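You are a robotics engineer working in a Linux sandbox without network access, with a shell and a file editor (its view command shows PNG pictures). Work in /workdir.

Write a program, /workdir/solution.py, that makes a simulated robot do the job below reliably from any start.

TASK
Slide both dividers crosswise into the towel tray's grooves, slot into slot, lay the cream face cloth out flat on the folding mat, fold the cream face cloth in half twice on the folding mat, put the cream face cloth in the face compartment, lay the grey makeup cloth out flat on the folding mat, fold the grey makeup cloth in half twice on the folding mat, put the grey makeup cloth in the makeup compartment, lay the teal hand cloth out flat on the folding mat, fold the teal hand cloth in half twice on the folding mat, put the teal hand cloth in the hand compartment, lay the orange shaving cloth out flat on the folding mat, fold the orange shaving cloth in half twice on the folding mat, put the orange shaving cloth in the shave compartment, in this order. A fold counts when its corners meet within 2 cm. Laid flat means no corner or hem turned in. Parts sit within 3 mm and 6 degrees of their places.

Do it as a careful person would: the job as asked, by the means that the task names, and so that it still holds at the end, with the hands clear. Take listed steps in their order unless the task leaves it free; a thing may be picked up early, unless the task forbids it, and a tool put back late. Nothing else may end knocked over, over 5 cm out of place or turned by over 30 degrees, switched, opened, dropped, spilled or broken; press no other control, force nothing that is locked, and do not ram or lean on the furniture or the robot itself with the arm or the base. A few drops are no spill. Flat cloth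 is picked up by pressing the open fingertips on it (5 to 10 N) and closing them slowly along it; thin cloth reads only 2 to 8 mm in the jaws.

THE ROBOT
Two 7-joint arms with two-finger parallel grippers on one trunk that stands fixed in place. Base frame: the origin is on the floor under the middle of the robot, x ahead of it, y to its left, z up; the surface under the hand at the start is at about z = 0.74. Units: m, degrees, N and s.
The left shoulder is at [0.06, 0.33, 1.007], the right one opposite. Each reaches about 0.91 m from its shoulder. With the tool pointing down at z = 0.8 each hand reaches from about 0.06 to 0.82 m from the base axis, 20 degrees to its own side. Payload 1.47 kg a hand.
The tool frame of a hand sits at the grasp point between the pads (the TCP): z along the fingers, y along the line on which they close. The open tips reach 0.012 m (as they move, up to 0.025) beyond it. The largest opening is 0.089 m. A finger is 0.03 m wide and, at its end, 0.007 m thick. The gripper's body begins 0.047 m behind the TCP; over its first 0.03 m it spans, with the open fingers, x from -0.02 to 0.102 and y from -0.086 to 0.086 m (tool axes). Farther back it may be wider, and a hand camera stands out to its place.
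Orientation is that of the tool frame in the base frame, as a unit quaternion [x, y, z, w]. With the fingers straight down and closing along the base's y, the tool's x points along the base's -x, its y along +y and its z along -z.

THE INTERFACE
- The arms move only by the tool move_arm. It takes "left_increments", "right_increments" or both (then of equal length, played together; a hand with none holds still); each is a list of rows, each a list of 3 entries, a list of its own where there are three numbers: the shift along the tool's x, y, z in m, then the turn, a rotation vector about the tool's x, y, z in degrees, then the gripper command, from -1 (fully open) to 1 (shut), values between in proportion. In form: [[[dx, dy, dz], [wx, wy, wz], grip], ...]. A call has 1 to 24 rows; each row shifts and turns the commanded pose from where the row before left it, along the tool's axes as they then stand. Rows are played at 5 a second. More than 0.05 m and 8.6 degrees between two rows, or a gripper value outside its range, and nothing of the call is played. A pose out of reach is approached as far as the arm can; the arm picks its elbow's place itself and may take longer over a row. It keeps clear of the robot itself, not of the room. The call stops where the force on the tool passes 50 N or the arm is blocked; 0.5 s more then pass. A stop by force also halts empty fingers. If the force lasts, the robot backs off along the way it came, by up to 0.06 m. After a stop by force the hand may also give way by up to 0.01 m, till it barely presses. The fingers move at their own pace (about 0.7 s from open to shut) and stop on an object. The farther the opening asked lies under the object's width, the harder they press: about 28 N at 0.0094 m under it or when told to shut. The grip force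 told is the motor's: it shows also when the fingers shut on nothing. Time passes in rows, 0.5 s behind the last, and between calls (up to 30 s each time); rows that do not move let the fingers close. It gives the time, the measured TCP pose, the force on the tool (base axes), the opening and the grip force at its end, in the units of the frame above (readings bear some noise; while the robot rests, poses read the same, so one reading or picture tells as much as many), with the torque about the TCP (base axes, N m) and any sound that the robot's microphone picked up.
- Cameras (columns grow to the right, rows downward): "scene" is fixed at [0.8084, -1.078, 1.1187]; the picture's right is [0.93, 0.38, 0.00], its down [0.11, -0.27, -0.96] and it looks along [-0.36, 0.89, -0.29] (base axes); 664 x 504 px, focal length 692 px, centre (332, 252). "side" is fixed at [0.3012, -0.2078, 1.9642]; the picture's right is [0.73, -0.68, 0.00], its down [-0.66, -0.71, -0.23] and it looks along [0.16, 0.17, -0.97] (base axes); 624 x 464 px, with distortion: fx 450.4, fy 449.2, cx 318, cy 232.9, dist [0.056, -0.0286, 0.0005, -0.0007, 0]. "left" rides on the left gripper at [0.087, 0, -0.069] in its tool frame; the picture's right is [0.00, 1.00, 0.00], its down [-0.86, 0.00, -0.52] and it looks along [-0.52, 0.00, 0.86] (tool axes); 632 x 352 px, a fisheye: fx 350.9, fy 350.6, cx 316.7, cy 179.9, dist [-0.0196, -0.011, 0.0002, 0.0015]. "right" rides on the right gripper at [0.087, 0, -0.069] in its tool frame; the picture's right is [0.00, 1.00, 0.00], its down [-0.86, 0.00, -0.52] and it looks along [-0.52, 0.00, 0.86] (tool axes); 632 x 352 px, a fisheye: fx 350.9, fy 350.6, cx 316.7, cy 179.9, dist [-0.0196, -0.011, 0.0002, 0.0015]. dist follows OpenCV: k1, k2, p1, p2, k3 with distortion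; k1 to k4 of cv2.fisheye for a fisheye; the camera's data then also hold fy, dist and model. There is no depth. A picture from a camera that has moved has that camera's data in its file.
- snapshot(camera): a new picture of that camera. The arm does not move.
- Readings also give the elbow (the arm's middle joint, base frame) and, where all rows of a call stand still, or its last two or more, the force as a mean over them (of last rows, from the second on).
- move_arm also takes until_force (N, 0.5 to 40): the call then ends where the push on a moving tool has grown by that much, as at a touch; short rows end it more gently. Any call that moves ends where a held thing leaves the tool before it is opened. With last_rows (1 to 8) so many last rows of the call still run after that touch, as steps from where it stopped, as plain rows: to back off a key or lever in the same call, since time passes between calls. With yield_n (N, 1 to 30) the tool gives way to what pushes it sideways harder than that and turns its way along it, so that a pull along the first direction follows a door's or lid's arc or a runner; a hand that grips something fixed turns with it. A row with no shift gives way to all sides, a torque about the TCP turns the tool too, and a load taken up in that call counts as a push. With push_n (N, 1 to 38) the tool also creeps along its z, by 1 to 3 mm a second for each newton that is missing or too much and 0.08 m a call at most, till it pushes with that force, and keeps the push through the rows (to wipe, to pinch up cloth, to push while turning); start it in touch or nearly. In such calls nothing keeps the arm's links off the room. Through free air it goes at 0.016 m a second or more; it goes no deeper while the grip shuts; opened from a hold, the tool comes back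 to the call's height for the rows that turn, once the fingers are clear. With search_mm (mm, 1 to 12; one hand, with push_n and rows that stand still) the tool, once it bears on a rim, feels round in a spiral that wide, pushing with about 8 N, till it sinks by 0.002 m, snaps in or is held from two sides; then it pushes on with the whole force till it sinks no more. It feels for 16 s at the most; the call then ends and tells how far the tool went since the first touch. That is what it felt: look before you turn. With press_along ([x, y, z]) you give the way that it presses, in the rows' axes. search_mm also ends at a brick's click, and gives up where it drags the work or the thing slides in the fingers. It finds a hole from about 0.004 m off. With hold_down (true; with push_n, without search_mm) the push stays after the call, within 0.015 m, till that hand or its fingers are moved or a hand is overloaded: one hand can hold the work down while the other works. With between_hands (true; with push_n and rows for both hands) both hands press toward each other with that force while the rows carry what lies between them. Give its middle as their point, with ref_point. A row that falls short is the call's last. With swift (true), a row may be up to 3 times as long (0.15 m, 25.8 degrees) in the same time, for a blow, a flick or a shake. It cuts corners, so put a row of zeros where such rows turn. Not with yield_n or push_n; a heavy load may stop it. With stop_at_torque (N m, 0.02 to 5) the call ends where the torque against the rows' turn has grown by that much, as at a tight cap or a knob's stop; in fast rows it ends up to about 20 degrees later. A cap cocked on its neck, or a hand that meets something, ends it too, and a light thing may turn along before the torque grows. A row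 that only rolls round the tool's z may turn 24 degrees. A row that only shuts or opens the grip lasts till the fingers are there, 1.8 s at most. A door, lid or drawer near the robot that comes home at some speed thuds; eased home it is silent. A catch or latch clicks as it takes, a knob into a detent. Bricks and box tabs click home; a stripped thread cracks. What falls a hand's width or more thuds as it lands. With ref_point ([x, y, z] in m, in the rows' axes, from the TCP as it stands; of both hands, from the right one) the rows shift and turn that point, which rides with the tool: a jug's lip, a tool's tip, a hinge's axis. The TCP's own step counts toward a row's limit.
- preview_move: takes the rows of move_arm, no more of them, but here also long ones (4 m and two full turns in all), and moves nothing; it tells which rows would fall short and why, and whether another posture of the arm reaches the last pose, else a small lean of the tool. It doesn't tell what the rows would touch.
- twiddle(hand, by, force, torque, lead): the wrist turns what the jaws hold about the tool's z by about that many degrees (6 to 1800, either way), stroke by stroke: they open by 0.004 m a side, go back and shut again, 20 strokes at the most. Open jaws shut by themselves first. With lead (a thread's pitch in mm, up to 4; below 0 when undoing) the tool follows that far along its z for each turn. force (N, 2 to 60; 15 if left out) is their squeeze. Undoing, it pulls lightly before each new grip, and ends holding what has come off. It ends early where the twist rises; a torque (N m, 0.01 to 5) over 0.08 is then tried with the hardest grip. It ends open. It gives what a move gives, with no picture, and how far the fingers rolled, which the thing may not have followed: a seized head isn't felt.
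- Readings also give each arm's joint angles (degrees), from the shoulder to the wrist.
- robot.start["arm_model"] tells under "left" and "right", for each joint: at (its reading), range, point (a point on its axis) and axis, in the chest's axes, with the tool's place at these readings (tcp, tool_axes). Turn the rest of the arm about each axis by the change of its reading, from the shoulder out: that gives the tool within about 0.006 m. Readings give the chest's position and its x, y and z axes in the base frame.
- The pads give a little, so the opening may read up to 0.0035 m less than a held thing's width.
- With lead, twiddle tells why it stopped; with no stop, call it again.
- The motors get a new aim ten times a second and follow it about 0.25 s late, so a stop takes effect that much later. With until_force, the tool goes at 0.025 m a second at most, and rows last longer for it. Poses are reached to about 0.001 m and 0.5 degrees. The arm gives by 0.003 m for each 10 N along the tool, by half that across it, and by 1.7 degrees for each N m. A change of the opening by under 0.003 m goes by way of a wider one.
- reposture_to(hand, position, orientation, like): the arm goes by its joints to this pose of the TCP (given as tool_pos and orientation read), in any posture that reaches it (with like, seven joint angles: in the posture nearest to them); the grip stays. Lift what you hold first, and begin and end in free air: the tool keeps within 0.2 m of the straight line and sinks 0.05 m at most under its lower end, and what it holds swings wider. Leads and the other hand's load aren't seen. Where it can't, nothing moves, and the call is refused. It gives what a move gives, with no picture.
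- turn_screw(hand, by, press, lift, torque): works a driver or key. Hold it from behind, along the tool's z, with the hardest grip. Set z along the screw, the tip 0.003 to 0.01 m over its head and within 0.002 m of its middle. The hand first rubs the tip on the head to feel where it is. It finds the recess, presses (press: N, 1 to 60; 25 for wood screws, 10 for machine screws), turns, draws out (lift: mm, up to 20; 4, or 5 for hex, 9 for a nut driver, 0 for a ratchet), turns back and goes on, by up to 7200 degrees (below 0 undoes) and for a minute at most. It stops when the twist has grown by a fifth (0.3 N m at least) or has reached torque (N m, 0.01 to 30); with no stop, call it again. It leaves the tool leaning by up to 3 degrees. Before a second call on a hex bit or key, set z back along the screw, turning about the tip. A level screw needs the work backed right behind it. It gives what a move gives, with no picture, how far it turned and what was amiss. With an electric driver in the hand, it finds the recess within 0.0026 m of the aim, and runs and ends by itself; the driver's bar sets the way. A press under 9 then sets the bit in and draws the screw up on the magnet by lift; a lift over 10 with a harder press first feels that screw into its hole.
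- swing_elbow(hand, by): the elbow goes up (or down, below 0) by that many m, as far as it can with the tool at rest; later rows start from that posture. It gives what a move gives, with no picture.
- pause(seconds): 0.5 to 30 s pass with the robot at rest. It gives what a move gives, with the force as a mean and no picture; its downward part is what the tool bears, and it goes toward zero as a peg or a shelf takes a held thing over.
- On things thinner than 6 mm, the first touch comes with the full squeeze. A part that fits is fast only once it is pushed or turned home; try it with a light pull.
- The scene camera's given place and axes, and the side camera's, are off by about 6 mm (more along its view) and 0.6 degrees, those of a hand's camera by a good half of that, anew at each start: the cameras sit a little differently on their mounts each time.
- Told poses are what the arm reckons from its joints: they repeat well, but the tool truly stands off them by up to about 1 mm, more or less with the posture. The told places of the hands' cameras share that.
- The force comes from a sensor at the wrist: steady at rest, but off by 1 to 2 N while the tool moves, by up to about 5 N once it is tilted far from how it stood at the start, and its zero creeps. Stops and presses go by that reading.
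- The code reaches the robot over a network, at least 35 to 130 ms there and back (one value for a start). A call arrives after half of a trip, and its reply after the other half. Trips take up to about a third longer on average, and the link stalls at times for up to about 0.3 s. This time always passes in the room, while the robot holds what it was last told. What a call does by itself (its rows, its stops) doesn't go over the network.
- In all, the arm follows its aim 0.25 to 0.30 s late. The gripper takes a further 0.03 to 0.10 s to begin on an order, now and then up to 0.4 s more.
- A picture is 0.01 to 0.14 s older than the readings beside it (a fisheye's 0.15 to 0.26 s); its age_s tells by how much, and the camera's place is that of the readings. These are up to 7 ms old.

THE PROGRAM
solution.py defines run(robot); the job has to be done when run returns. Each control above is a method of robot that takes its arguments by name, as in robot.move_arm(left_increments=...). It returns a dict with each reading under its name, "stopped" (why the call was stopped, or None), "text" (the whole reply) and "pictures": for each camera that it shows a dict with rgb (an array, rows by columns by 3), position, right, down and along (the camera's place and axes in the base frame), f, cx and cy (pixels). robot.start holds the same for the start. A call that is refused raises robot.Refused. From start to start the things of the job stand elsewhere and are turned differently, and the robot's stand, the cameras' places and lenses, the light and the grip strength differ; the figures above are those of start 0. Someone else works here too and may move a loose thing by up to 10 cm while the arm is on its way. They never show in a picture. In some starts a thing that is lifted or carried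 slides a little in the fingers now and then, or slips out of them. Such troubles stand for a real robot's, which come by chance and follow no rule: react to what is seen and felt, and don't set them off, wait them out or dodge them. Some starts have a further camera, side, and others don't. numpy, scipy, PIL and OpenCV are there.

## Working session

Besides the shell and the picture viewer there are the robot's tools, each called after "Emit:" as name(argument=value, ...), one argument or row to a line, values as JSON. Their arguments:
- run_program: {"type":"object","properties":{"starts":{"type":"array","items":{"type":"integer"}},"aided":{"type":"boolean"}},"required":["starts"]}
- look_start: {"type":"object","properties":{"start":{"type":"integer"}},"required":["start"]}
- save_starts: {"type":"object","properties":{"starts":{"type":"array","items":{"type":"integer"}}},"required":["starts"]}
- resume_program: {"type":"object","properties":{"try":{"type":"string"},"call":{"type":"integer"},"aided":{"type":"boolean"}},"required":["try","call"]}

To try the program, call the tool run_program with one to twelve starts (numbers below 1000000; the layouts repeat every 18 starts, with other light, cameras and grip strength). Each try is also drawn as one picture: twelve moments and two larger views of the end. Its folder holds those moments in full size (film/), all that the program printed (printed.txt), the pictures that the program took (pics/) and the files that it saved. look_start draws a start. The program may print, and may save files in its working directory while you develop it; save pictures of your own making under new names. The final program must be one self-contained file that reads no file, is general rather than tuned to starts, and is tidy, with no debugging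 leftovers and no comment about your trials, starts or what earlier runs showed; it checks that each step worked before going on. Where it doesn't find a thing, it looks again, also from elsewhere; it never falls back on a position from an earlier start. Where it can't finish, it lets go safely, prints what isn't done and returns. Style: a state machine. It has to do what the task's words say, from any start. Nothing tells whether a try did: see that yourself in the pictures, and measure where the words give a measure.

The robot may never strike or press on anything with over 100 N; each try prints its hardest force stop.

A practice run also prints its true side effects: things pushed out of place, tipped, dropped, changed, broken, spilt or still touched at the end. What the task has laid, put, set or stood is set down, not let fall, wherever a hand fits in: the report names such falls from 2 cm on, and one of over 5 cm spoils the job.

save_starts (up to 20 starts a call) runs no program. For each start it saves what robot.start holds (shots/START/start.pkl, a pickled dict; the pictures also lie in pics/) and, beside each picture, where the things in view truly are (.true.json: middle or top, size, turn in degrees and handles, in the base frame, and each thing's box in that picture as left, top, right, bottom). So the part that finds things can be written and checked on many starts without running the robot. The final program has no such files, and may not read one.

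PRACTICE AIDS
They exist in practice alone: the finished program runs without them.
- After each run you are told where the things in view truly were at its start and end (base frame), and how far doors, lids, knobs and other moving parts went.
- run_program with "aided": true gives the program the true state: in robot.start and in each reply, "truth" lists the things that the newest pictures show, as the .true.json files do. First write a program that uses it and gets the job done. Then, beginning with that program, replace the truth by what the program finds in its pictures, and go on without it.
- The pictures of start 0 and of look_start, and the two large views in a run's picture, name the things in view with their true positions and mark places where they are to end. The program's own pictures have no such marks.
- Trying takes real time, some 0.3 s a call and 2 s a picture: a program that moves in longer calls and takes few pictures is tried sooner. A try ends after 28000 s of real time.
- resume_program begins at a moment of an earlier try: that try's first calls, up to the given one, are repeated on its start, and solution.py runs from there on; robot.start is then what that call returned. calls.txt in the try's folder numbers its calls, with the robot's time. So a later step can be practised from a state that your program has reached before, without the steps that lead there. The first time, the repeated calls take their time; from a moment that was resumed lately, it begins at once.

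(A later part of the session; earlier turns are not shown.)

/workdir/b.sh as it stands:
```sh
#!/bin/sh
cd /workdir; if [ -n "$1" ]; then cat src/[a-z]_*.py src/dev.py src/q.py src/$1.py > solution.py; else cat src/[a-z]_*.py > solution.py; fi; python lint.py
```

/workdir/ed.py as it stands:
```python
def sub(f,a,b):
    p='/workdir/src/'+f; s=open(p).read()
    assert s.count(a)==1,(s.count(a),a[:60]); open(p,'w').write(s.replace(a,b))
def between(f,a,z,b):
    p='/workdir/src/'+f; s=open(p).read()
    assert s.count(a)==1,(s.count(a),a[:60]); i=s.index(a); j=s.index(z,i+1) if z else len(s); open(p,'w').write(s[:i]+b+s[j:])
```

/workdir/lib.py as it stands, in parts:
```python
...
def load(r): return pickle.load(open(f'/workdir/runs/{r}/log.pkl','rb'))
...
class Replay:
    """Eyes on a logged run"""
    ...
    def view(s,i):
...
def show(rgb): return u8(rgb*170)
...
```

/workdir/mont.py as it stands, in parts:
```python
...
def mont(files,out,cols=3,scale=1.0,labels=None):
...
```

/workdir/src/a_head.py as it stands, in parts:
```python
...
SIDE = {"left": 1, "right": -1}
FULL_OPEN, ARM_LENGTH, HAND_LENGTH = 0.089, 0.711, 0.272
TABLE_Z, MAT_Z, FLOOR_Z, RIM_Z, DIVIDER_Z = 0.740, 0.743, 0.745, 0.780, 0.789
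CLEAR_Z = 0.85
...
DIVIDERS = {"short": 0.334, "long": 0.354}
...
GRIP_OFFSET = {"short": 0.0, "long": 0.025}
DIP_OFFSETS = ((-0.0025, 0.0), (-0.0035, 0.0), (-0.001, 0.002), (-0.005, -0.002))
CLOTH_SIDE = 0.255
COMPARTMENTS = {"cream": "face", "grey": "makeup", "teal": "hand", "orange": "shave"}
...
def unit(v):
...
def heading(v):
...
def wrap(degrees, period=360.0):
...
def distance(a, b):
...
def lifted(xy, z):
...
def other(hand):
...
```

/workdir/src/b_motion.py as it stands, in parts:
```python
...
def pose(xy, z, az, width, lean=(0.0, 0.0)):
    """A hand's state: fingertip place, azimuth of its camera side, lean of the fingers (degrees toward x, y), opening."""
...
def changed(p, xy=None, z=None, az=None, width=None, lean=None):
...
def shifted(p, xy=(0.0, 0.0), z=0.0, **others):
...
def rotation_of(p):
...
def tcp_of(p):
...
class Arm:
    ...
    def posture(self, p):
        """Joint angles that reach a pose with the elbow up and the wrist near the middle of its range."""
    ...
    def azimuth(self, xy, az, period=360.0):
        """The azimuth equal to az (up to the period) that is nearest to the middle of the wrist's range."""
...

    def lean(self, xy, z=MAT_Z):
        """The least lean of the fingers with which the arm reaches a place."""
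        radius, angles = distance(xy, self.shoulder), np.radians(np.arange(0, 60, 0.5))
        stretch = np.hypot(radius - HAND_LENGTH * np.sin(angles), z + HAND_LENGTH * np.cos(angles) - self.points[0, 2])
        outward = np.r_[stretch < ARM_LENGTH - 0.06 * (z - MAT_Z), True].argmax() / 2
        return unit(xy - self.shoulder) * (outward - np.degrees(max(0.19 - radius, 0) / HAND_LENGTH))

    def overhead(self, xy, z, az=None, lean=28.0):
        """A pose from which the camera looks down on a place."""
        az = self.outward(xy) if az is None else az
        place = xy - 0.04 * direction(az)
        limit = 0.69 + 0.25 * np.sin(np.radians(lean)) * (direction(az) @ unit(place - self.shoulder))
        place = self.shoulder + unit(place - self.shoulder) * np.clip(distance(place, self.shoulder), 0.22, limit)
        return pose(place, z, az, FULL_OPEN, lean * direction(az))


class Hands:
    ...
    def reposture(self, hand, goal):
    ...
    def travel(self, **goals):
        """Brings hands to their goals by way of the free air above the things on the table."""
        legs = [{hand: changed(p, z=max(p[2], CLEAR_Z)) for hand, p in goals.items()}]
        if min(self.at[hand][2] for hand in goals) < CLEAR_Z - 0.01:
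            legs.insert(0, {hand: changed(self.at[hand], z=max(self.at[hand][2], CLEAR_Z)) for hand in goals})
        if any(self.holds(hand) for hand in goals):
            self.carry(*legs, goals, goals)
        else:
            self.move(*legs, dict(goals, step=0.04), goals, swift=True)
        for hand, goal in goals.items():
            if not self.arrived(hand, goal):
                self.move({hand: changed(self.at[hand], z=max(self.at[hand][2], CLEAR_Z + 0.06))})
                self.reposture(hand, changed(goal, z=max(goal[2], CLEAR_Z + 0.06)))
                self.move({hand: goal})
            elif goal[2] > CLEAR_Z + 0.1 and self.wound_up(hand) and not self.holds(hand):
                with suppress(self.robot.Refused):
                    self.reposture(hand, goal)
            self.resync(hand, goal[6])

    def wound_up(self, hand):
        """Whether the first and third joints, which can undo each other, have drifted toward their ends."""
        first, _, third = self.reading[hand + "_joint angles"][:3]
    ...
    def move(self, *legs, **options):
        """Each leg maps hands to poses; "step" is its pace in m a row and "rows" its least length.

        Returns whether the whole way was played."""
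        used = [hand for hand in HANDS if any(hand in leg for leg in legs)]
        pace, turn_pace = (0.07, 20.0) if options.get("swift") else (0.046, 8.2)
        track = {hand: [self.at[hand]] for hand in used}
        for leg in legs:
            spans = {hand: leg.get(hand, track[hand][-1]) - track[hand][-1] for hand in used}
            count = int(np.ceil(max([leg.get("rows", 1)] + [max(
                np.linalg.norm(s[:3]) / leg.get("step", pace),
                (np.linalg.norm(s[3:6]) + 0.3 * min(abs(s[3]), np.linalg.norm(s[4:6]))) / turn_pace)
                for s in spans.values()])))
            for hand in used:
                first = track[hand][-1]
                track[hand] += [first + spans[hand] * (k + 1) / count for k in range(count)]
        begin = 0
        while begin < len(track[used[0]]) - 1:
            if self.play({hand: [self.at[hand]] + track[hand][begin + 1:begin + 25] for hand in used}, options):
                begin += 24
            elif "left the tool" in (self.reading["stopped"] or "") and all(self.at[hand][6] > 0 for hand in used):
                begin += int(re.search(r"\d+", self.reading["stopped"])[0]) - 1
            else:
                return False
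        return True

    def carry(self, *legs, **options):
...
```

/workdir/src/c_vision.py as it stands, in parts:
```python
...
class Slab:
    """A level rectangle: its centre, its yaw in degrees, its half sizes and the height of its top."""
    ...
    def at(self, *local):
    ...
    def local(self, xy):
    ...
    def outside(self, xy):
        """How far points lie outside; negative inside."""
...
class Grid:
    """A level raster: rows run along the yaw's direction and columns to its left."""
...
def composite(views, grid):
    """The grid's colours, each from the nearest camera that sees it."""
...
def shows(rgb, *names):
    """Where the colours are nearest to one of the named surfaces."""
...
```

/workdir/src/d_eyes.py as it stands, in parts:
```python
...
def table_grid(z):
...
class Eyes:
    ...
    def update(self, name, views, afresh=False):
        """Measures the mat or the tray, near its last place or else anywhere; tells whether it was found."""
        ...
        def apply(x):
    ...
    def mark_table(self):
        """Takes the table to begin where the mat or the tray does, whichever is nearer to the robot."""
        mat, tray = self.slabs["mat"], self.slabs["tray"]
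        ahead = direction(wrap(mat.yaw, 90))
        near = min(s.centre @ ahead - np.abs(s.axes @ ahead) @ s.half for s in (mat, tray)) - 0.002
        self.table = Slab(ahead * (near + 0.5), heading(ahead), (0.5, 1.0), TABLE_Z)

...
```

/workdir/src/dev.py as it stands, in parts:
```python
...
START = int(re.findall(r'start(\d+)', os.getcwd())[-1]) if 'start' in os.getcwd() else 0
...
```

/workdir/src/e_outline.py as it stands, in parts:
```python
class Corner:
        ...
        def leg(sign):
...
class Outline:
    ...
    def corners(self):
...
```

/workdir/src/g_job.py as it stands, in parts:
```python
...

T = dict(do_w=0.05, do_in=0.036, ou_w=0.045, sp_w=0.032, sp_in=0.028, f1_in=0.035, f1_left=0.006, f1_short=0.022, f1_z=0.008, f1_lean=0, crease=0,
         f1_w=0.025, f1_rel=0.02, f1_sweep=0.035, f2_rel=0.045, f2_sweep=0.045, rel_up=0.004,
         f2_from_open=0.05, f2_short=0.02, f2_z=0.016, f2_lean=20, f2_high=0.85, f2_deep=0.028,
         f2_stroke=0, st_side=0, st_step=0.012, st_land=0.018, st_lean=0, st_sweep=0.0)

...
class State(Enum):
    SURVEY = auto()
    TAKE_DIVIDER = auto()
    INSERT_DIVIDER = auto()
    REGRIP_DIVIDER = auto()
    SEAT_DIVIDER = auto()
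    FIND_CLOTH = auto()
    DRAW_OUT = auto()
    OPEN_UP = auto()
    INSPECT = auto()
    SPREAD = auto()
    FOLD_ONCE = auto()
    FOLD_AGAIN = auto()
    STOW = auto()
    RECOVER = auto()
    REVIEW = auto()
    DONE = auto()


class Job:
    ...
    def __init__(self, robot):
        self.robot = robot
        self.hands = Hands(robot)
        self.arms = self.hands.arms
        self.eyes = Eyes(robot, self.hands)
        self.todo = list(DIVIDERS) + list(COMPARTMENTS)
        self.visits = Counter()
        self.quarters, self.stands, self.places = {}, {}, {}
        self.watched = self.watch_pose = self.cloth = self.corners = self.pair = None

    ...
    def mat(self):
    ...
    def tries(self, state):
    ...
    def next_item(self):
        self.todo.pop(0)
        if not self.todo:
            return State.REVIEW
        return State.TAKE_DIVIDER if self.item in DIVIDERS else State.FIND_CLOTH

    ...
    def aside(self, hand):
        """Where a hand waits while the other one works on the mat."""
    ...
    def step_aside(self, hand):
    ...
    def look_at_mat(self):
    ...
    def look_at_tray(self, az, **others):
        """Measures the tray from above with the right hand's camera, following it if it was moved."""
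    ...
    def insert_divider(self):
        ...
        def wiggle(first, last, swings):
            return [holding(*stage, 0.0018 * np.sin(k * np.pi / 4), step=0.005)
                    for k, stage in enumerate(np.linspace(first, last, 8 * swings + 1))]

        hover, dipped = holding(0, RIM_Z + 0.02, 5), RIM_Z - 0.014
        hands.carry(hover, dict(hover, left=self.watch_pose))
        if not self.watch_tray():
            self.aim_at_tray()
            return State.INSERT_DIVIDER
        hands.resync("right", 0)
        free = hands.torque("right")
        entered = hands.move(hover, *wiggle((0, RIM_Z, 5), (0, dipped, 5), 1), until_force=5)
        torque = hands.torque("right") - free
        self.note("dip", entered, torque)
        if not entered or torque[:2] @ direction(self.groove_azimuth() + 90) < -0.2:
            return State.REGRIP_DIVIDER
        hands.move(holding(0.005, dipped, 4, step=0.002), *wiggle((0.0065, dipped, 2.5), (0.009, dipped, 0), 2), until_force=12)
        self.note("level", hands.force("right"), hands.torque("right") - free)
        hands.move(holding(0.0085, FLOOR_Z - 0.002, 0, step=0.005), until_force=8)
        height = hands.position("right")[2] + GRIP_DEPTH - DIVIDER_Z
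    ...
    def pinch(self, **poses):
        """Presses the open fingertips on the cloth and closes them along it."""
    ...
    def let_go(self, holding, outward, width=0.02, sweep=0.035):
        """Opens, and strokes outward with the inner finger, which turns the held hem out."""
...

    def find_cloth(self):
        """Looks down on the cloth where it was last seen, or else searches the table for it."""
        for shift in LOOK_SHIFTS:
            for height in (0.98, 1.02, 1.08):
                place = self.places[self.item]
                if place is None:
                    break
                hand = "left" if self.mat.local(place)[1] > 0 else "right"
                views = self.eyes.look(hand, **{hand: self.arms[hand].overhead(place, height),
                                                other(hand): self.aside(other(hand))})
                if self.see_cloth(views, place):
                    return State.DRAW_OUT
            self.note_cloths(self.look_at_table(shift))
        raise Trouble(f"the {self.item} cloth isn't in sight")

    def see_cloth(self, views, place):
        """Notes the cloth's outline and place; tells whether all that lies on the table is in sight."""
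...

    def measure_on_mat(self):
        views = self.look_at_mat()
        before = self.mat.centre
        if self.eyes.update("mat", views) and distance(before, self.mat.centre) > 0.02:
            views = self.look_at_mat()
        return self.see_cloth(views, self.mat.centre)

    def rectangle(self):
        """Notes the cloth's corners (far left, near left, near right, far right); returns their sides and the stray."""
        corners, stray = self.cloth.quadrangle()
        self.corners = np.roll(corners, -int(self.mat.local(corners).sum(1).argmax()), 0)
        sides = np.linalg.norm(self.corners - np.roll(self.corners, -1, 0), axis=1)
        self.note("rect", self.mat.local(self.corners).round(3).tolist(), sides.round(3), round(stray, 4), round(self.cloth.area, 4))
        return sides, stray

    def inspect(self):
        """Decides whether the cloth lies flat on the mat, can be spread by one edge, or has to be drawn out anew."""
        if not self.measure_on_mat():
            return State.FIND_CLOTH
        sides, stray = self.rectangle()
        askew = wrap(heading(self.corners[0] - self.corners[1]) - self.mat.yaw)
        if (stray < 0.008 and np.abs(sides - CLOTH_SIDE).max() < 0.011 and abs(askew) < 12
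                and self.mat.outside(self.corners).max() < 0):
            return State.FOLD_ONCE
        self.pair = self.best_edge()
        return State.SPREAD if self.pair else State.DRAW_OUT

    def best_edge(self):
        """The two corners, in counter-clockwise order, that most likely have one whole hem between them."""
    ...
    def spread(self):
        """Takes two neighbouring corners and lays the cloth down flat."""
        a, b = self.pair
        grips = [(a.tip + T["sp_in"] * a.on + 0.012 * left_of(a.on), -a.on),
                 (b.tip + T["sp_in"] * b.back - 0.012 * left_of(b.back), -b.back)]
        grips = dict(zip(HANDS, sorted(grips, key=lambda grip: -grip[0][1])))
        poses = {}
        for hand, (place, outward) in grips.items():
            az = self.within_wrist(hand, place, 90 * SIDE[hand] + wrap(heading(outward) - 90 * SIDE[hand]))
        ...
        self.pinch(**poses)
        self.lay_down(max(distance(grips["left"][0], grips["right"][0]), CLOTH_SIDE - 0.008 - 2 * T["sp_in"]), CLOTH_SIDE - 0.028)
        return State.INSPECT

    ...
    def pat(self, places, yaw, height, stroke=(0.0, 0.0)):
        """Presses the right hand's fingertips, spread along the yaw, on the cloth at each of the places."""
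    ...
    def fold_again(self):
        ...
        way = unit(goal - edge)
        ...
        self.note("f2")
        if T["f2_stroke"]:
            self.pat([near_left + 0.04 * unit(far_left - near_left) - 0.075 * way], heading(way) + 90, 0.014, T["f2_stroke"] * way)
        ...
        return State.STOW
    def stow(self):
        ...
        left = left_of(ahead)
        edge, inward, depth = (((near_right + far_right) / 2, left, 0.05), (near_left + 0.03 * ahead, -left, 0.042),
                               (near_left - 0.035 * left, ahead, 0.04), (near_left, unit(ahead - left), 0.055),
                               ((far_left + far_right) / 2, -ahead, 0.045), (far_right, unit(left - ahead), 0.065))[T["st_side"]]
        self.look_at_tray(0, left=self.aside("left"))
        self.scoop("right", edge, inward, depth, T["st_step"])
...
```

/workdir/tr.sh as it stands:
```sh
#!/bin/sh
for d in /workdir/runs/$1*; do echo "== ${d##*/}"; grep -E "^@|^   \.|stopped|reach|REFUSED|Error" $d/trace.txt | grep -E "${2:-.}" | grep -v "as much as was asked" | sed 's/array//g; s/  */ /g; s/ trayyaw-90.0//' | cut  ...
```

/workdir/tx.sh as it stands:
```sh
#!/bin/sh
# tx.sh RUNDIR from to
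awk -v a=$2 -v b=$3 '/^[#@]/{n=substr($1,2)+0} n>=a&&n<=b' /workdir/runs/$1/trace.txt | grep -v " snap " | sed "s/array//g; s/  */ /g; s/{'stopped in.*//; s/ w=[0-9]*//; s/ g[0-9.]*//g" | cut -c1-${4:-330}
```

```bash
cd /workdir
./tx.sh 024_start3107 124 140 260; ./tr.sh 024_start3106 "rect" | tail -5; ./tr.sh 024_start3110 "corner|pinch" 100 | tail -24 | head -8; python - <<'EOF'
import pickle
L=pickle.load(open('/workdir/runs/024_start3107/log.pkl','rb'))
for i in range(127,len(L)): print(i,L[i][0],L[i][2].get('right_joint angles'),L[i][2].get('left_joint angles'))
EOF
```

```text
#125 move t=242.5 r=12 R[0.289,0.2573,0.7931] F[0.5,-0.1,-0.9] w0.0073 {'right hand out of reach, approached as far as the arm can': 'row 12 (row 12: the arm is stretched; short by 0.019 m and 3.0 degrees)'}
 . held | [[-121,81,37],[-132,122,42],[-132,136,10],[-128,129,4]] open0.27 top55 d[10,35,39,43,59,62]
#127 move t=243.5 r=10 R[0.2883,0.2581,0.7936] F[0.3,0.4,-0.7] w0.0151 {'right hand out of reach, approached as far as the arm can': 'row 1 (row 1: the arm is stretched; short by 0.004 m and 0.0 degrees)'}
 . f2 | [[-122,84,41],[-133,124,39],[-132,136,10],[-128,129,4]] open0.27 top55 d[10,31,36,42,59,61]
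#128 move t=244.9 l=9 r=9 swift=True L[0.3829,0.5702,1.0415] F[0.2,0.2,-0.4] w0.0888 R[0.2881,0.2565,0.8233] F[0.3,0.2,-0.4] w0.0451 {'right hand out of reach, approached as far as the arm can': 'row 1 (row 1: the arm is stretched; short by 0.01 m and 0.0 degr
#129 move t=245.7 l=1 L[0.3829,0.5702,1.0415] F[0.2,0.4,-0.5] w0.0888 
REFUSED reposture_to it found no way there; nothing moved
#130 move t=247.2 l=1 r=1 L[0.3829,0.5702,1.0415] F[0.2,0.2,-0.4] w0.0888 R[0.2881,0.2565,0.8235] F[0.2,0.6,-0.4] w0.0888 
#131 move t=248.0 l=6 r=6 swift=True L[0.3828,0.5702,1.0415] F[0.1,0.0,-0.3] w0.0888 R[0.2876,0.255,0.8353] F[-0.1,0.1,-0.2] w0.0888 {'right hand out of reach, approached as far as the arm can': 'row 1 (row 1: the arm is stretched; short by 0.036 m and 0.0 deg
#132 move t=248.9 l=1 L[0.3829,0.5702,1.0415] F[0.1,0.4,-0.5] w0.0888 
REFUSED reposture_to it found no way there; nothing moved
Traceback (most recent call last):
 File "solution.py", line 1408, in run
 try: Exp(S).run()
 ~~~~~~~~~~^^
 File "solution.py", line 775, in run
 self.withdraw()
 ~~~~~~~~~~~~~^^
 File "solution.py", line 806, in withdraw
 hands.travel(**{hand: changed(hands.at[hand], z=max(hands.at[hand][2], 1.0)) for hand in HANDS})
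 ~~~~~~~~~~~~^^^^^^^^^^^^^^^^^^^^^^^^^^^^^^^^^^^^^^^^^^^^^^^^^^^^^^^^^^^^^^^^^^^^^^^^^^^^^^^^^^^^
 File "solution.py", line 232, in travel
 self.reposture(hand, changed(goal, z=max(goal[2], CLEAR_Z + 0.06)))
 ~~~~~~~~~~~~~~^^^^^^^^^^^^^^^^^^^^^^^^^^^^^^^^^^^^^^^^^^^^^^^^^^^^^
 File "solution.py", line 215, in reposture
 self.reading = self.robot.reposture_to(
 ~~~~~~~~~~~~~~~~~~~~~~~^
 File "solution.py", line 1356, in f
 try: r =etattr(s.r, name)(**kw)
 ~~~~~~~~~~~~~~~~~~^^^^^^
Refused: it found no way there; nothing moved

 . rect [[0.111, 0.146], [-0.091, 0.006], [0.078, -0.184], [0.108, -0.159]] [0.246 0.254 0.039 0.305] 0.0154 0.036 | 
 . rect [[0.118, 0.13], [-0.124, 0.136], [0.067, -0.113], [0.116, -0.118]] [0.242 0.314 0.049 0.248] 0.0101 0.0362 | 
 . rect [[0.11, 0.121], [-0.151, 0.134], [-0.151, -0.125], [0.105, -0.125]] [0.261 0.259 0.256 0.246] 0.0057 0.0659 | 
 . rect [[0.108, 0.125], [-0.15, 0.129], [-0.15, -0.129], [0.105, -0.124]] [0.258 0.258 0.255 0.249] 0.0053 0.0658 | 
 . rect [[0.106, 0.123], [-0.151, 0.129], [-0.151, -0.128], [0.103, -0.127]] [0.258 0.257 0.254 0.25 ] 0.0058 0.0656 | 
 . corner right [ 0.4293 -0.9609] 0.06 [ 3.4958 -6.6355] | [[317,290,0],[297,387,-1],[304,455,3],[13
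 . pinch 0.0 | [[317,290,0],[297,387,-1],[304,455,3],[138,322,4]] open0.36 top50 d[68,99,166,172,182
 . corner right [ 0.4292 -0.9016] 0.19 [ 0. -0.] | [[317,290,0],[297,387,-1],[304,455,3],[138,322,4]
 . pinch 0.0 | [[317,290,0],[297,387,-1],[304,455,3],[138,322,4]] open0.36 top50 d[68,99,166,172,182
 . corner right [ 0.4349 -0.9008] 0.16 [ 0. -0.] | [[317,290,0],[297,387,-1],[304,455,3],[138,322,4]
 . pinch 0.0 | [[317,290,0],[297,387,-1],[304,455,3],[138,322,4]] open0.36 top50 d[68,99,166,172,182
 . corner right [ 0.4377 -0.9016] 0.25 [ 0. -0.] | [[317,290,0],[297,387,-1],[304,455,3],[138,322,4]
 . pinch 0.0 | [[317,290,0],[297,387,-1],[304,455,3],[138,322,4]] open0.36 top50 d[68,99,166,172,182
127 move_arm [72.1, 75.4, -2.3, 24.2, -5.0, 101.4, 71.5] [82.4, -88.9, -46.1, 111.8, -69.0, 129.9, 82.2]
128 move_arm [72.2, 73.6, -2.7, 22.6, -4.7, 104.5, 71.0] [82.4, -88.9, -46.1, 111.8, -69.0, 129.9, 82.2]
129 move_arm [72.2, 73.6, -2.7, 22.6, -4.7, 104.5, 71.0] [82.4, -88.9, -46.1, 111.8, -69.0, 129.9, 82.2]
130 move_arm [72.2, 73.6, -2.7, 22.6, -4.7, 104.5, 71.0] [82.4, -88.9, -46.1, 111.8, -69.0, 129.9, 82.2]
131 move_arm [72.7, 71.0, -4.8, 25.5, -2.9, 104.1, 70.6] [82.4, -88.9, -46.1, 111.8, -69.0, 129.9, 82.2]
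132 move_arm [72.7, 71.0, -4.7, 25.5, -3.0, 104.2, 70.6] [82.4, -88.9, -46.1, 111.8, -69.0, 129.9, 82.2]
```

```bash
cd /workdir && cat lib.py | head -60; cat > t1.py <<'EOF'
from lib import *
ims=[]
for run in ['024_start3110','024_start3111','024_start3107','020_start3101']:
    try: R=Replay(run)
    except Exception as e: print(run,e); continue
    idx=[i for i,(n,k,r) in enumerate(R.L) if n=='snapshot'][:2]
    g=table_grid(.76); rgb=composite([R.view(i) for i in idx],g)
    a=np.clip(np.nan_to_num(rgb)*170,0,255).astype(np.uint8)[::-1,::-1,::-1]
    b=np.zeros_like(a); 
    for n,c in (('table',(255,255,255)),('cream',(0,255,255)),('grey',(255,0,255)),('mat',(120,0,0)),('teal',(0,200,0)),('orange',(0,100,255))): b[shows(rgb,n)[::-1,::-1]]=c
    ims.append(np.hstack([a,b]))
cv2.imwrite('v/a.png',np.vstack(ims))
EOF
python t1.py
```

```text
import glob,pickle,json
exec(''.join(open(f).read() for f in sorted(glob.glob('/workdir/src/[a-z]_*.py'))))
from mont import mont
def truth(s):
    T={}
    for f in glob.glob(f'/workdir/shots/{s%18}/pics/*.true.json'):
        for t in json.load(open(f))['things']: T[t['name']]=t
    return T
def load(r): return pickle.load(open(f'/workdir/runs/{r}/log.pkl','rb'))
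def u8(a): return np.nan_to_num(a).clip(0,255).astype(np.uint8)[...,::-1].copy()
np.set_printoptions(precision=3,suppress=True,linewidth=200)
class Replay:
    """Eyes on a logged run"""
    def __init__(s,run):
        s.L=load(run); s.start=s.L[0][2]; s.H=Hands(s); s.E=Eyes(s,s.H)
        try: d=pickle.load(open(f'/workdir/runs/{run}/eyes.pkl','rb')); s.E.white,s.E.mount=d['white'],d['mount']; s.E.slabs={k:Slab(*v) for k,v in d['slabs'].items()}
        except FileNotFoundError: pass
    def snapshot(s,camera): return s.L[s.i][2]
    def view(s,i):
        s.i=i; s.H.reading=[r for n,k,r in s.L[:i+1] if 'left_tool_pos' in r][-1]
        return s.E.snap(list(s.L[i][2]['pictures'])[0])
    def truth(s,i,name):
        for n,k,r in s.L[i::-1]:
            for t in r.get('truth') or []:
                if name in t['name']: return t
def show(rgb): return u8(rgb*170)
PAL=np.array([[200,200,200],[90,60,40],[40,120,160],[170,240,250],[140,120,120],[130,140,20],[20,90,230],[20,70,90],[0,0,120],[255,0,255],[0,255,0]],np.uint8)
def lab(rgb):
    o=np.zeros(rgb.shape,np.uint8)
    for i,n in enumerate(TONES): o[shows(rgb,n)]=PAL[i]
    return o
```

View /workdir/v/a.png

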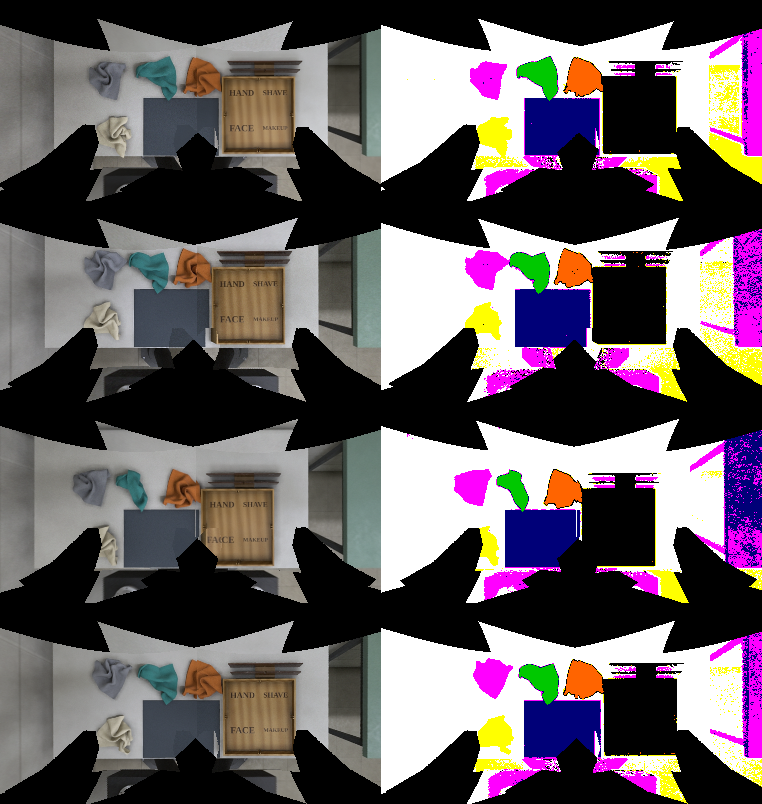

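```bash
cd /workdir && ./tr.sh 024_start3106 "." 150 | awk '/grey FIND/{p=1} p' | head -24; cat > insp.py <<'EOF'
from lib import *
import sys,re
# insp.py RUN [tags]: top views of the mat at each INSPECT
ims=[];labs=[]
tags=sys.argv[2] if len(sys.argv)>2 else 'INSPECT'
for d in sorted(glob.glob(f'/workdir/runs/{sys.argv[1]}*')):
    run=d.split('/')[-1]; R=None
    for l in open(d+'/trace.txt'):
        m=re.match(rf'@(\d+) t=\d+ (\w+) ({tags}) -> (\w+)',l)
        if m and (len(sys.argv)<4 or re.search(sys.argv[3],l)):
            R=R or Replay(run); i=int(m[1]); idx=[k for k in range(i+1) if R.L[k][0]=='snapshot'][-2:]
            g=Grid(R.E.slabs['mat'].centre,(.18,.2),MAT_Z+.002,.002)
            ims.append(show(composite([R.view(k) for k in idx],g))[::-1,::-1].copy()); labs.append(f'{run[-2:]} {i} {m[2][:2]} {m[4][:4]}')
mont(ims,'v/a.png',7,1.0,labs)
EOF
python insp.py 024
```

```text
@118 t=228 grey FIND_CLOTH -> DRAW_OUT [[346,321,0],[307,408,-1],[294,476,4],[163,310,5]] open0.36 top54 d[69,95,164,174,183,211]
 . corner left [0.5777 0.259 ] 0.73 [ 0. -0.] | [[346,321,0],[307,408,-1],[294,476,4],[163,310,5]] open0.36 top54 d[69,95,164,174,183,211]
 . pinch 0.006 | [[346,321,1],[307,408,-1],[286,480,3],[170,310,12]] open0.33 top53 d[75,95,169,170,177,206]
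@123 t=243 grey DRAW_OUT -> OPEN_UP [[5,29,16],[20,-86,11],[16,35,3],[0,266,33]] open0.43 top36 d[18,116,121,233,238,353]
 . hem [ 0.4347 -0.1375] 94 0.111 0.12 0.323 | [[5,29,16],[20,-86,11],[16,35,3],[0,266,33]] open0.43 top36 d[18,116,121,233,238,353]
 . pinch 0.0044 | [[2,29,15],[10,-80,12],[15,35,2],[0,266,33]] open0.39 top36 d[19,109,116,234,238,347]
@130 t=260 grey OPEN_UP -> INSPECT [[-47,-33,13],[76,-179,3],[-75,10,3],[124,152,15]] open0.54 top26 d[52,191,242,245,252,335]
 . rect [[0.111, 0.146], [-0.091, 0.006], [0.078, -0.184], [0.108, -0.159]] [0.246 0.254 0.039 0.305] 0.0154 0.036 | 
 . edge 0.36 [([ 0.3363, -0.0437]), ([ 0.494 , -0.2357])] | 
@133 t=263 grey INSPECT -> SPREAD [[-47,-33,13],[76,-179,3],[-75,10,3],[124,152,15]] open0.54 top26 d[52,191,242,245,252,335]
 . pinch 0.0071 0.0064 | [[-45,-32,16],[87,-172,3],[-76,8,3],[112,153,20]] open0.51 top27 d[52,193,238,243,243,326]
@138 t=278 grey SPREAD -> INSPECT [[116,76,3],[113,-115,12],[124,125,6],[-119,141,14]] open0.55 top30 d[50,191,240,244,244,345]
 . rect [[0.118, 0.13], [-0.124, 0.136], [0.067, -0.113], [0.116, -0.118]] [0.242 0.314 0.049 0.248] 0.0101 0.0362 | 
 . edge 0.42 [([ 0.5328, -0.1655]), ([0.5432, 0.0759])] | 
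@141 t=282 grey INSPECT -> SPREAD [[116,76,3],[113,-115,12],[124,125,6],[-119,141,14]] open0.55 top30 d[50,191,240,244,244,345]
 . pinch 0.0069 0.0032 | [[117,75,3],[108,-113,18],[113,129,14],[-117,143,15]] open0.54 top28 d[55,189,230,242,244,341]
@146 t=297 grey SPREAD -> INSPECT [[-150,-124,4],[107,-123,9],[112,121,6],[-145,133,6]] open0.98 top18 d[244,257,257,257,359,359]
 . rect [[0.11, 0.121], [-0.151, 0.134], [-0.151, -0.125], [0.105, -0.125]] [0.261 0.259 0.256 0.246] 0.0057 0.0659 | 
 . edge 0.76 [([ 0.5243, -0.1743]), ([0.5294, 0.0704])] | 
@149 t=299 grey INSPECT -> SPREAD [[-150,-124,4],[107,-123,9],[112,121,6],[-145,133,6]] open0.98 top18 d[244,257,257,257,359,359]
 . pinch 0.0053 0.0069 | [[-145,-124,4],[98,-122,18],[108,120,15],[-138,134,6]] open0.95 top19 d[242,243,247,258,348,352]
@154 t=314 grey SPREAD -> INSPECT [[-149,-128,4],[109,-122,8],[109,124,5],[-148,129,6]] open0.99 top10 d[246,257,257,258,359,361]
 . rect [[0.108, 0.125], [-0.15, 0.129], [-0.15, -0.129], [0.105, -0.124]] [0.258 0.258 0.255 0.249] 0.0053 0.0658 | 
 . edge 0.79 [([ 0.5247, -0.1725]), ([0.5264, 0.0749])] | 
```

View /workdir/v/a.png

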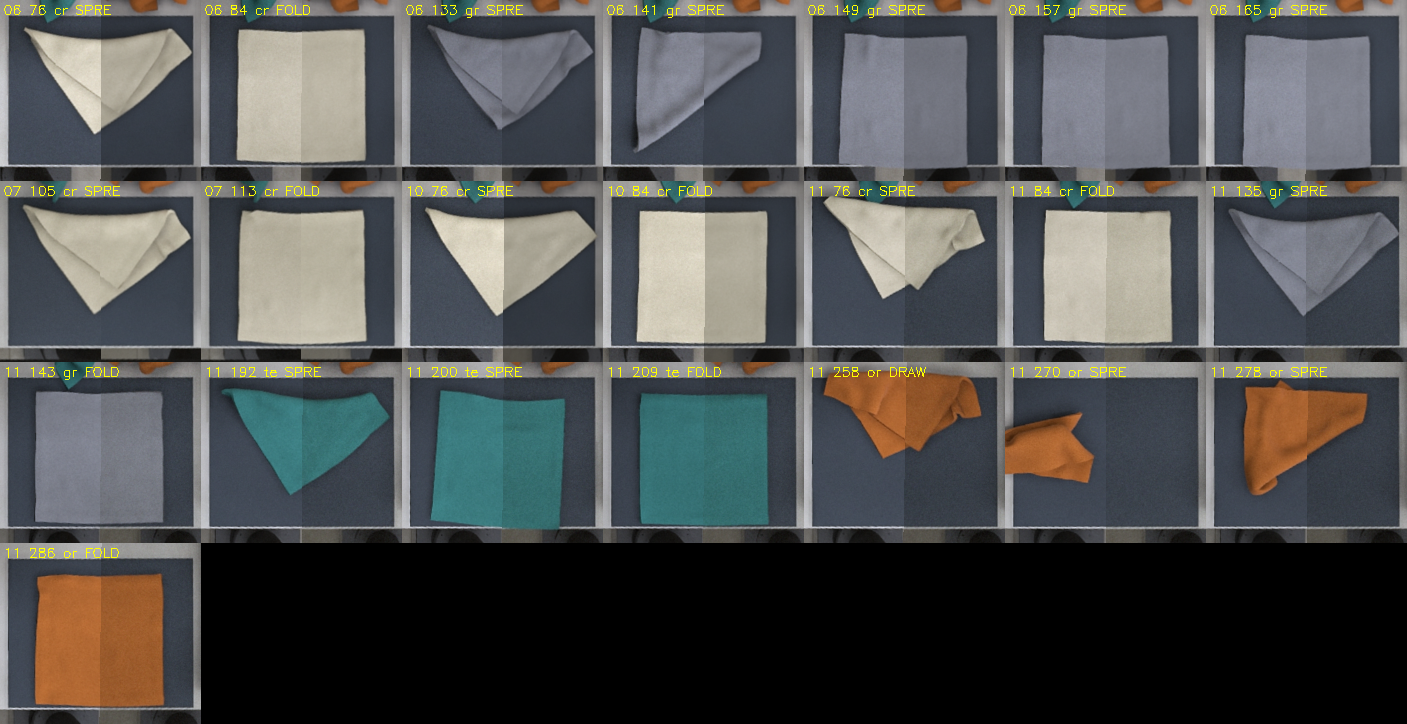

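```bash
cd /workdir && for r in 018 020 024; do for d in runs/$r*; do echo "${d##*start} $(grep -E '^   \. (dip|cal)' $d/trace.txt | head -3 | sed 's/   \. //; s/array//g; s/  */ /g; s/trayyaw-90.0//; s/dip True//; s/\.0 / /g' | tr '\n' ';')"; done; done
```

```text
2001 cal (([ 0. , -0.8]), -0.13) (([-0.6, -1.4]), -0.02); [-0.03 0.06 0.05] | [-0.5 -0.5 34.5] yaw-90 tilt5 ; [ 0.02 -0.04 -0.01] | [-0.5 -0.5 31.5] yaw0 tilt6 ;
3010 cal (([-0.7, 1.2]), 0.07) (([0. , 0.9]), 0.12); [-0.01 -0.02 0.01] | [ 0.5 0.5 35.5] yaw-90 tilt5 ; [ 0. -0.01 -0.03] | [ 2.5 1.5 36.5] yaw0 tilt5 ;
3014 cal (([-1. , -0.2]), -0.01) (([-0.6, -0.7]), 0.1); [0. 0. 0.11] | [-0.5 0.5 34.5] yaw-90 tilt5 ; [-0.08 -0.11 0.12] | [-0.5 -2.5 35.5] yaw0 tilt5 ;
3100 cal (([-0.7, 0.3]), 0.02) (([-0.6, 0.2]), 0.08); [ 0.02 0.05 -0.09] | [ 0.5 -0.5 35.5] yaw-90 tilt5 ; [-0.01 -0.04 -0.07] | [-0.5 0.5 34.5] yaw0 tilt5 ;
3101 
3102 cal (([1.3, 0.5]), -0.09) (([ 0.6, -0.5]), -0.05); [-0.03 0.05 -0.02] | [ 0.5 -0.5 35.5] yaw-90 tilt5 ; [ 0.05 -0.03 0.03] | [ 0.5 -0.5 36.5] yaw0 tilt4 ;
3103 cal (([0. , 0.5]), 0.05) (([ 0.3, -0.6]), 0.05); [ 0. -0.02 0. ] | [ 0.5 -1.5 35.5] yaw-90 tilt5 ; [0.01 0.02 0.01] | [-0.5 -0.5 36.5] yaw0 tilt5 ;
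3104 cal (([ 0.3, -1.6]), -0.04) (([ 0.3, -2.2]), 0.01); [0.02 0.01 0. ] | [ 0.5 -1.5 35.5] yaw-90 tilt5 ; [ 0.03 -0.06 0.01] | [-0.5 -1.5 36.5] yaw0 tilt5 ;
3105 cal (([-0.9, -1. ]), -0.05) (([-1., -1.]), 0.02); [-0.01 0. 0.08] | [-1.5 1.5 36.5] yaw-90 tilt5 ; [ 0.05 -0.02 -0.01] | [-0.5 -0.5 36.5] yaw0 tilt5 ;
3106 cal (([0. , 0.4]), 0.08) (([ 0.7, -0.1]), 0.16); [-0.05 -0.02 0. ] | [ 0.5 0.5 34.5] yaw-90 tilt5 ; [ 0.04 -0.03 0.08] | [-0.5 -1.5 36.5] yaw0 tilt5 ;
3107 cal (([-0.7, 1.3]), 0.06) (([-0.5, 1.2]), 0.09); [-0.04 0.06 0.03] | [-0.5 -0.5 34.5] yaw-90 tilt5 ; [-0.02 -0.43 -0.03] | [ 0.5 0.5 38.5] yaw0 tilt1 ;
3108 cal (([0.1, 1.1]), 0.17) (([1.4, 0.7]), 0.2); [-0.05 0.05 -0.13] | [ 1.5 -0.5 34.5] yaw-90 tilt2 ; [ 0.05 -0.24 0.02] | [ 2.5 1.5 38.5] yaw1 tilt1 ;
3109 cal (([0.2, 1.5]), 0.12) (([0.9, 1. ]), 0.12); [-0.16 0.02 0. ] | [ 1.5 -1.5 35.5] yaw-90 tilt0 ; [-0.03 -0.04 0. ] | [ 0.5 88.5 42.5] yaw90 tilt12 ;
3110 cal (([-1. , 0.1]), -0.01) (([-0.9, 0. ]), 0.09); [ 0.03 -0.05 0.06] | [-1.5 0.5 34.5] yaw-90 tilt5 ; [ 0.06 0.01 -0.04] | [ 1.5 -0.5 36.5] yaw0 tilt5 ;
3111 cal (([-1. , -0.9]), 0.04) (([-0.2, -1.4]), 0.16); [-0.03 0.06 -0.07] | [ 0.5 1.5 36.5] yaw-90 tilt4 ; [ 0.05 -0.06 0.18] | [ 0.5 -1.5 37.5] yaw0 tilt5 ;
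```

```bash
cd /workdir && python - <<'EOF'
from ed import *
between('b_motion.py','    def lean(self, xy, z=MAT_Z):','    def overhead(','''    def lean(self, xy, z=MAT_Z, wanted=(0.0, 0.0)):
        """The lean of the fingers, nearest to the wanted one, with which the arm reaches a place."""
        reach = np.asarray(xy) - self.shoulder
        leans = wanted + np.outer(np.arange(0, 70, 0.5), unit(reach))
        fingers = Rotation.from_rotvec(leans @ [[0, -1, 0], [1, 0, 0]], degrees=True).apply([0, 0, -1])
        stretch = np.linalg.norm(lifted(xy, z) - HAND_LENGTH * fingers - self.points[0], axis=1)
        lean = leans[np.maximum(stretch, ARM_LENGTH - 0.06 * np.clip(z - MAT_Z, 0, 0.15)).argmin()]
        too_near = np.degrees((0.19 - np.linalg.norm(reach)) / HAND_LENGTH) + lean @ unit(reach)
        return lean - unit(reach) * max(too_near, 0)

    def reaching(self, p):
        return changed(p, lean=self.lean(p[:2], p[2], p[4:6]))

''')
sub('b_motion.py','''        legs = [{hand: changed(p, z=max(p[2], CLEAR_Z)) for hand, p in goals.items()}]
''','''        goals = {hand: self.arms[hand].reaching(p) for hand, p in goals.items()}
        legs = [{hand: changed(p, z=max(p[2], CLEAR_Z)) for hand, p in goals.items()}]
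''')
sub('b_motion.py','''            spans = {hand: leg.get(hand, track[hand][-1]) - track[hand][-1] for hand in used}
''','''            spans = {hand: self.arms[hand].reaching(leg[hand]) - track[hand][-1] if hand in leg else np.zeros(7)
                     for hand in used}
''')
sub('b_motion.py','''        self.reading = self.robot.reposture_to(
            hand=hand, position=tcp_of(goal).tolist(), orientation=rotation_of(goal).as_quat().tolist(),
            like=self.arms[hand].posture(goal).tolist())
        self.at[hand] = changed(goal, width=self.at[hand][6])
''','''        with suppress(self.robot.Refused):
            self.reading = self.robot.reposture_to(
                hand=hand, position=tcp_of(goal).tolist(), orientation=rotation_of(goal).as_quat().tolist(),
                like=self.arms[hand].posture(goal).tolist())
            self.at[hand] = changed(goal, width=self.at[hand][6])
''')
sub('b_motion.py','''                with suppress(self.robot.Refused):
                    self.reposture(hand, goal)
''','''                self.reposture(hand, goal)
''')
sub('b_motion.py','self.reposture(hand, changed(goal, z=max(goal[2], CLEAR_Z + 0.06)))','self.reposture(hand, self.arms[hand].reaching(changed(goal, z=max(goal[2], CLEAR_Z + 0.06))))')
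sub('d_eyes.py','''        """Takes the table to begin where the mat or the tray does, whichever is nearer to the robot."""''','''        """Marks the work area round the mat; it begins where the mat or the tray does, whichever is nearer."""''')
sub('d_eyes.py','''        self.table = Slab(ahead * (near + 0.5), heading(ahead), (0.5, 1.0), TABLE_Z)''','''        self.table = Slab(mat.centre + ahead * (near + 0.3 - mat.centre @ ahead), heading(ahead), (0.3, 0.7), TABLE_Z)''')
# dividers
sub('a_head.py','DIP_OFFSETS = ((-0.0025, 0.0), (-0.0035, 0.0), (-0.001, 0.002), (-0.005, -0.002))','DIP_OFFSETS = ((-0.003, 0.0), (-0.0035, -0.0015), (-0.0035, 0.0015), (-0.001, 0.0), (-0.0055, 0.0))')
sub('g_job.py','''0.0018 * np.sin(k * np.pi / 4), step=0.005)''','''0.0025 * np.sin(k * np.pi / 4), step=0.005)''')
sub('g_job.py','wiggle((0, RIM_Z, 5), (0, dipped, 5), 1), until_force=5)','wiggle((0, RIM_Z, 5), (0, dipped, 5), 2), until_force=7)')
# cloth
sub('g_job.py','    DRAW_OUT = auto()\n','    DRAW_OUT = auto()\n    CLEAR_MAT = auto()\n')
sub('g_job.py','self.watched = self.watch_pose = self.cloth = self.corners = self.pair = None','self.watched = self.watch_pose = self.cloth = self.corners = self.pair = self.mat_views = None\n        self.trailing = CLOTH_SIDE - 0.02')
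sub('g_job.py','return State.TAKE_DIVIDER if self.item in DIVIDERS else State.FIND_CLOTH','return State.TAKE_DIVIDER if self.item in DIVIDERS else State.CLEAR_MAT')
sub('g_job.py','''    def find_cloth(self):''','''    def intruder(self):
        """The colour, outline and innermost point of another cloth that reaches onto the mat, or None."""
        for colour in self.todo[1:]:
            cloth = self.eyes.cloth(colour, self.mat_views, self.mat.centre)
            if cloth and self.mat.outside(cloth.points).min() < -0.016:
                return colour, cloth, cloth.points[self.mat.outside(cloth.points).argmin()]
        return None

    def clear_mat(self):
        """Lifts the tip of another cloth off the mat."""
        if len(self.todo) > 1 and self.tries(State.CLEAR_MAT) < 8:
            self.measure_mat()
            if intruder := self.intruder():
                colour, cloth, tip = intruder
                x, y = self.mat.local(cloth.centre)
                axis, hand = int(y - 0.035 > x), "left" if self.mat.local(tip)[1] > -0.05 else "right"
                way = self.mat.axes[axis] * (self.mat.half[axis] + 0.01 - self.mat.local(tip)[axis])
                near = cloth.points[np.linalg.norm(cloth.points - tip, axis=1) < 0.05].mean(0)
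                place = tip + 0.03 * unit(near - tip)
                self.step_aside(other(hand))
                self.pinch(**{hand: pose(place, MAT_Z, self.arms[hand].azimuth(place, heading(way), 180), 0.04)})
                held = self.hands.at[hand]
                self.hands.carry({hand: shifted(held, way / 2, np.linalg.norm(way) / 2), "step": 0.02},
                                 {hand: shifted(held, way, 0.015), "step": 0.02})
                self.let_go([hand], np.zeros(2), width=0.04)
                self.places[colour] = cloth.centre + way / 2
                return State.CLEAR_MAT
        return State.FIND_CLOTH

    def find_cloth(self):''')
between('g_job.py','    def measure_on_mat(self):','    def rectangle(self):','''    def measure_mat(self):
        self.mat_views, before = self.look_at_mat(), self.mat.centre
        if self.eyes.update("mat", self.mat_views) and distance(before, self.mat.centre) > 0.02:
            self.mat_views = self.look_at_mat()

    def measure_on_mat(self):
        self.measure_mat()
        return self.see_cloth(self.mat_views, self.mat.centre)

''')
between('g_job.py','        askew = wrap(','        self.pair = self.best_edge()','''        askew = wrap(heading(self.corners[0] - self.corners[1]) - self.mat.yaw)
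        if stray < 0.008 and np.abs(sides - CLOTH_SIDE).max() < 0.011 and abs(askew) < 12:
            if self.mat.outside(self.corners).max() < 0:
                return State.FOLD_ONCE
            self.trailing -= 0.7 * np.clip(self.mat.local(self.corners.mean(0))[0] + 0.005, -0.02, 0.02)
''')
sub('g_job.py','CLOTH_SIDE - 0.008 - 2 * T["sp_in"]), CLOTH_SIDE - 0.028)','CLOTH_SIDE - 0.008 - 2 * T["sp_in"]), self.trailing)')
between('g_job.py','        edge, inward, depth = (((near_right','        self.look_at_tray(0, left=self.aside("left"))','''        edge, inward, depth = near_left + T["st_off"] * ahead, -left, T["st_deep"]
''')
sub('g_job.py','f2_stroke=0, st_side=0,','f2_pat=0, st_off=0.03, st_deep=0.042,')
sub('g_job.py','f2_from_open=0.05, f2_short=0.02, f2_z=0.016, f2_lean=20,','f2_from_open=0.06, f2_short=0.017, f2_z=0.016, f2_lean=0,')
between('g_job.py','        if T["f2_stroke"]:','        if not self.measure_on_mat():\n            return State.FIND_CLOTH\n        sides, stray = self.rectangle()\n        if stray > 0.03','''        if T["f2_pat"]:
            self.pat([near_left + 0.04 * unit(far_left - near_left) - 0.112 * way], heading(way) + 90, 0.010)
''')
sub('g_job.py','f1_left=0.006, f1_short=0.022','f1_left=0.004, f1_short=0.024')
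EOF
cat > src/x3.py <<'EOF'
VAR=dict(f2_pat=(0,1),f2_deep=(.022,.03),st_off=(.02,.035,.05),st_deep=(.036,.048),st_lean=(0,25))
class Exp(Dev):
    LIMIT=1000
    def tune(s):
        k=(START%6)*4+list(COMPARTMENTS).index(s.item); r=np.random.default_rng(5)
        for n,v in VAR.items(): T[n]=v[r.permutation(24)[k]%len(v)]
EOF
./b.sh x3; python - <<'EOF'
from lib import *
import time
R=Replay('024_start3107'); a=R.H.arms['right']; print(a.points[0],a.points[1])
t=time.time()
for xy,z,w in [((.289,.26),.77,(0,-25)),((.785,-.32),.768,(0,0)),((.82,.03),.743,(0,0)),((.175,-.14),1.01,(0,0)),((.5,-.33),1.17,(28,0)),((.2,-.3),1.0,(0,0)),((.3,-.3),1.0,(28,0))]: print(xy,z,w,a.lean(np.array(xy),z,np.array(w)))
print(time.time()-t)
EOF
```

```text
built ok 1459 lines
[ 0.06  -0.33   1.007] [ 0.06  -0.33   1.007]
(0.289, 0.26) 0.77 (0, -25) [  2.716 -18.009]
(0.785, -0.32) 0.768 (0, 0) [3.5   0.048]
(0.82, 0.03) 0.743 (0, 0) [26.211 12.41 ]
(0.175, -0.14) 1.01 (0, 0) [0. 0.]
(0.5, -0.33) 1.17 (28, 0) [28.  0.]
(0.2, -0.3) 1.0 (0, 0) [-9.616 -2.052]
(0.3, -0.3) 1.0 (28, 0) [11.302 -2.08 ]
0.0009722709655761719
```

```bash
cd /workdir && python - <<'EOF'
from ed import *
sub('b_motion.py','''        too_near = np.degrees((0.19 - np.linalg.norm(reach)) / HAND_LENGTH) + lean @ unit(reach)
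''','''        nearest = np.sqrt(max(FOLDED_LENGTH ** 2 - (z + HAND_LENGTH - self.points[0, 2]) ** 2, 0))
        too_near = np.degrees((nearest - np.linalg.norm(reach)) / HAND_LENGTH) + lean @ unit(reach)
''')
sub('a_head.py','FULL_OPEN, ARM_LENGTH, HAND_LENGTH = 0.089, 0.711, 0.272','FULL_OPEN, ARM_LENGTH, FOLDED_LENGTH, HAND_LENGTH = 0.089, 0.711, 0.19, 0.272')
EOF
./b.sh x3
```

```text
built ok 1460 lines
```

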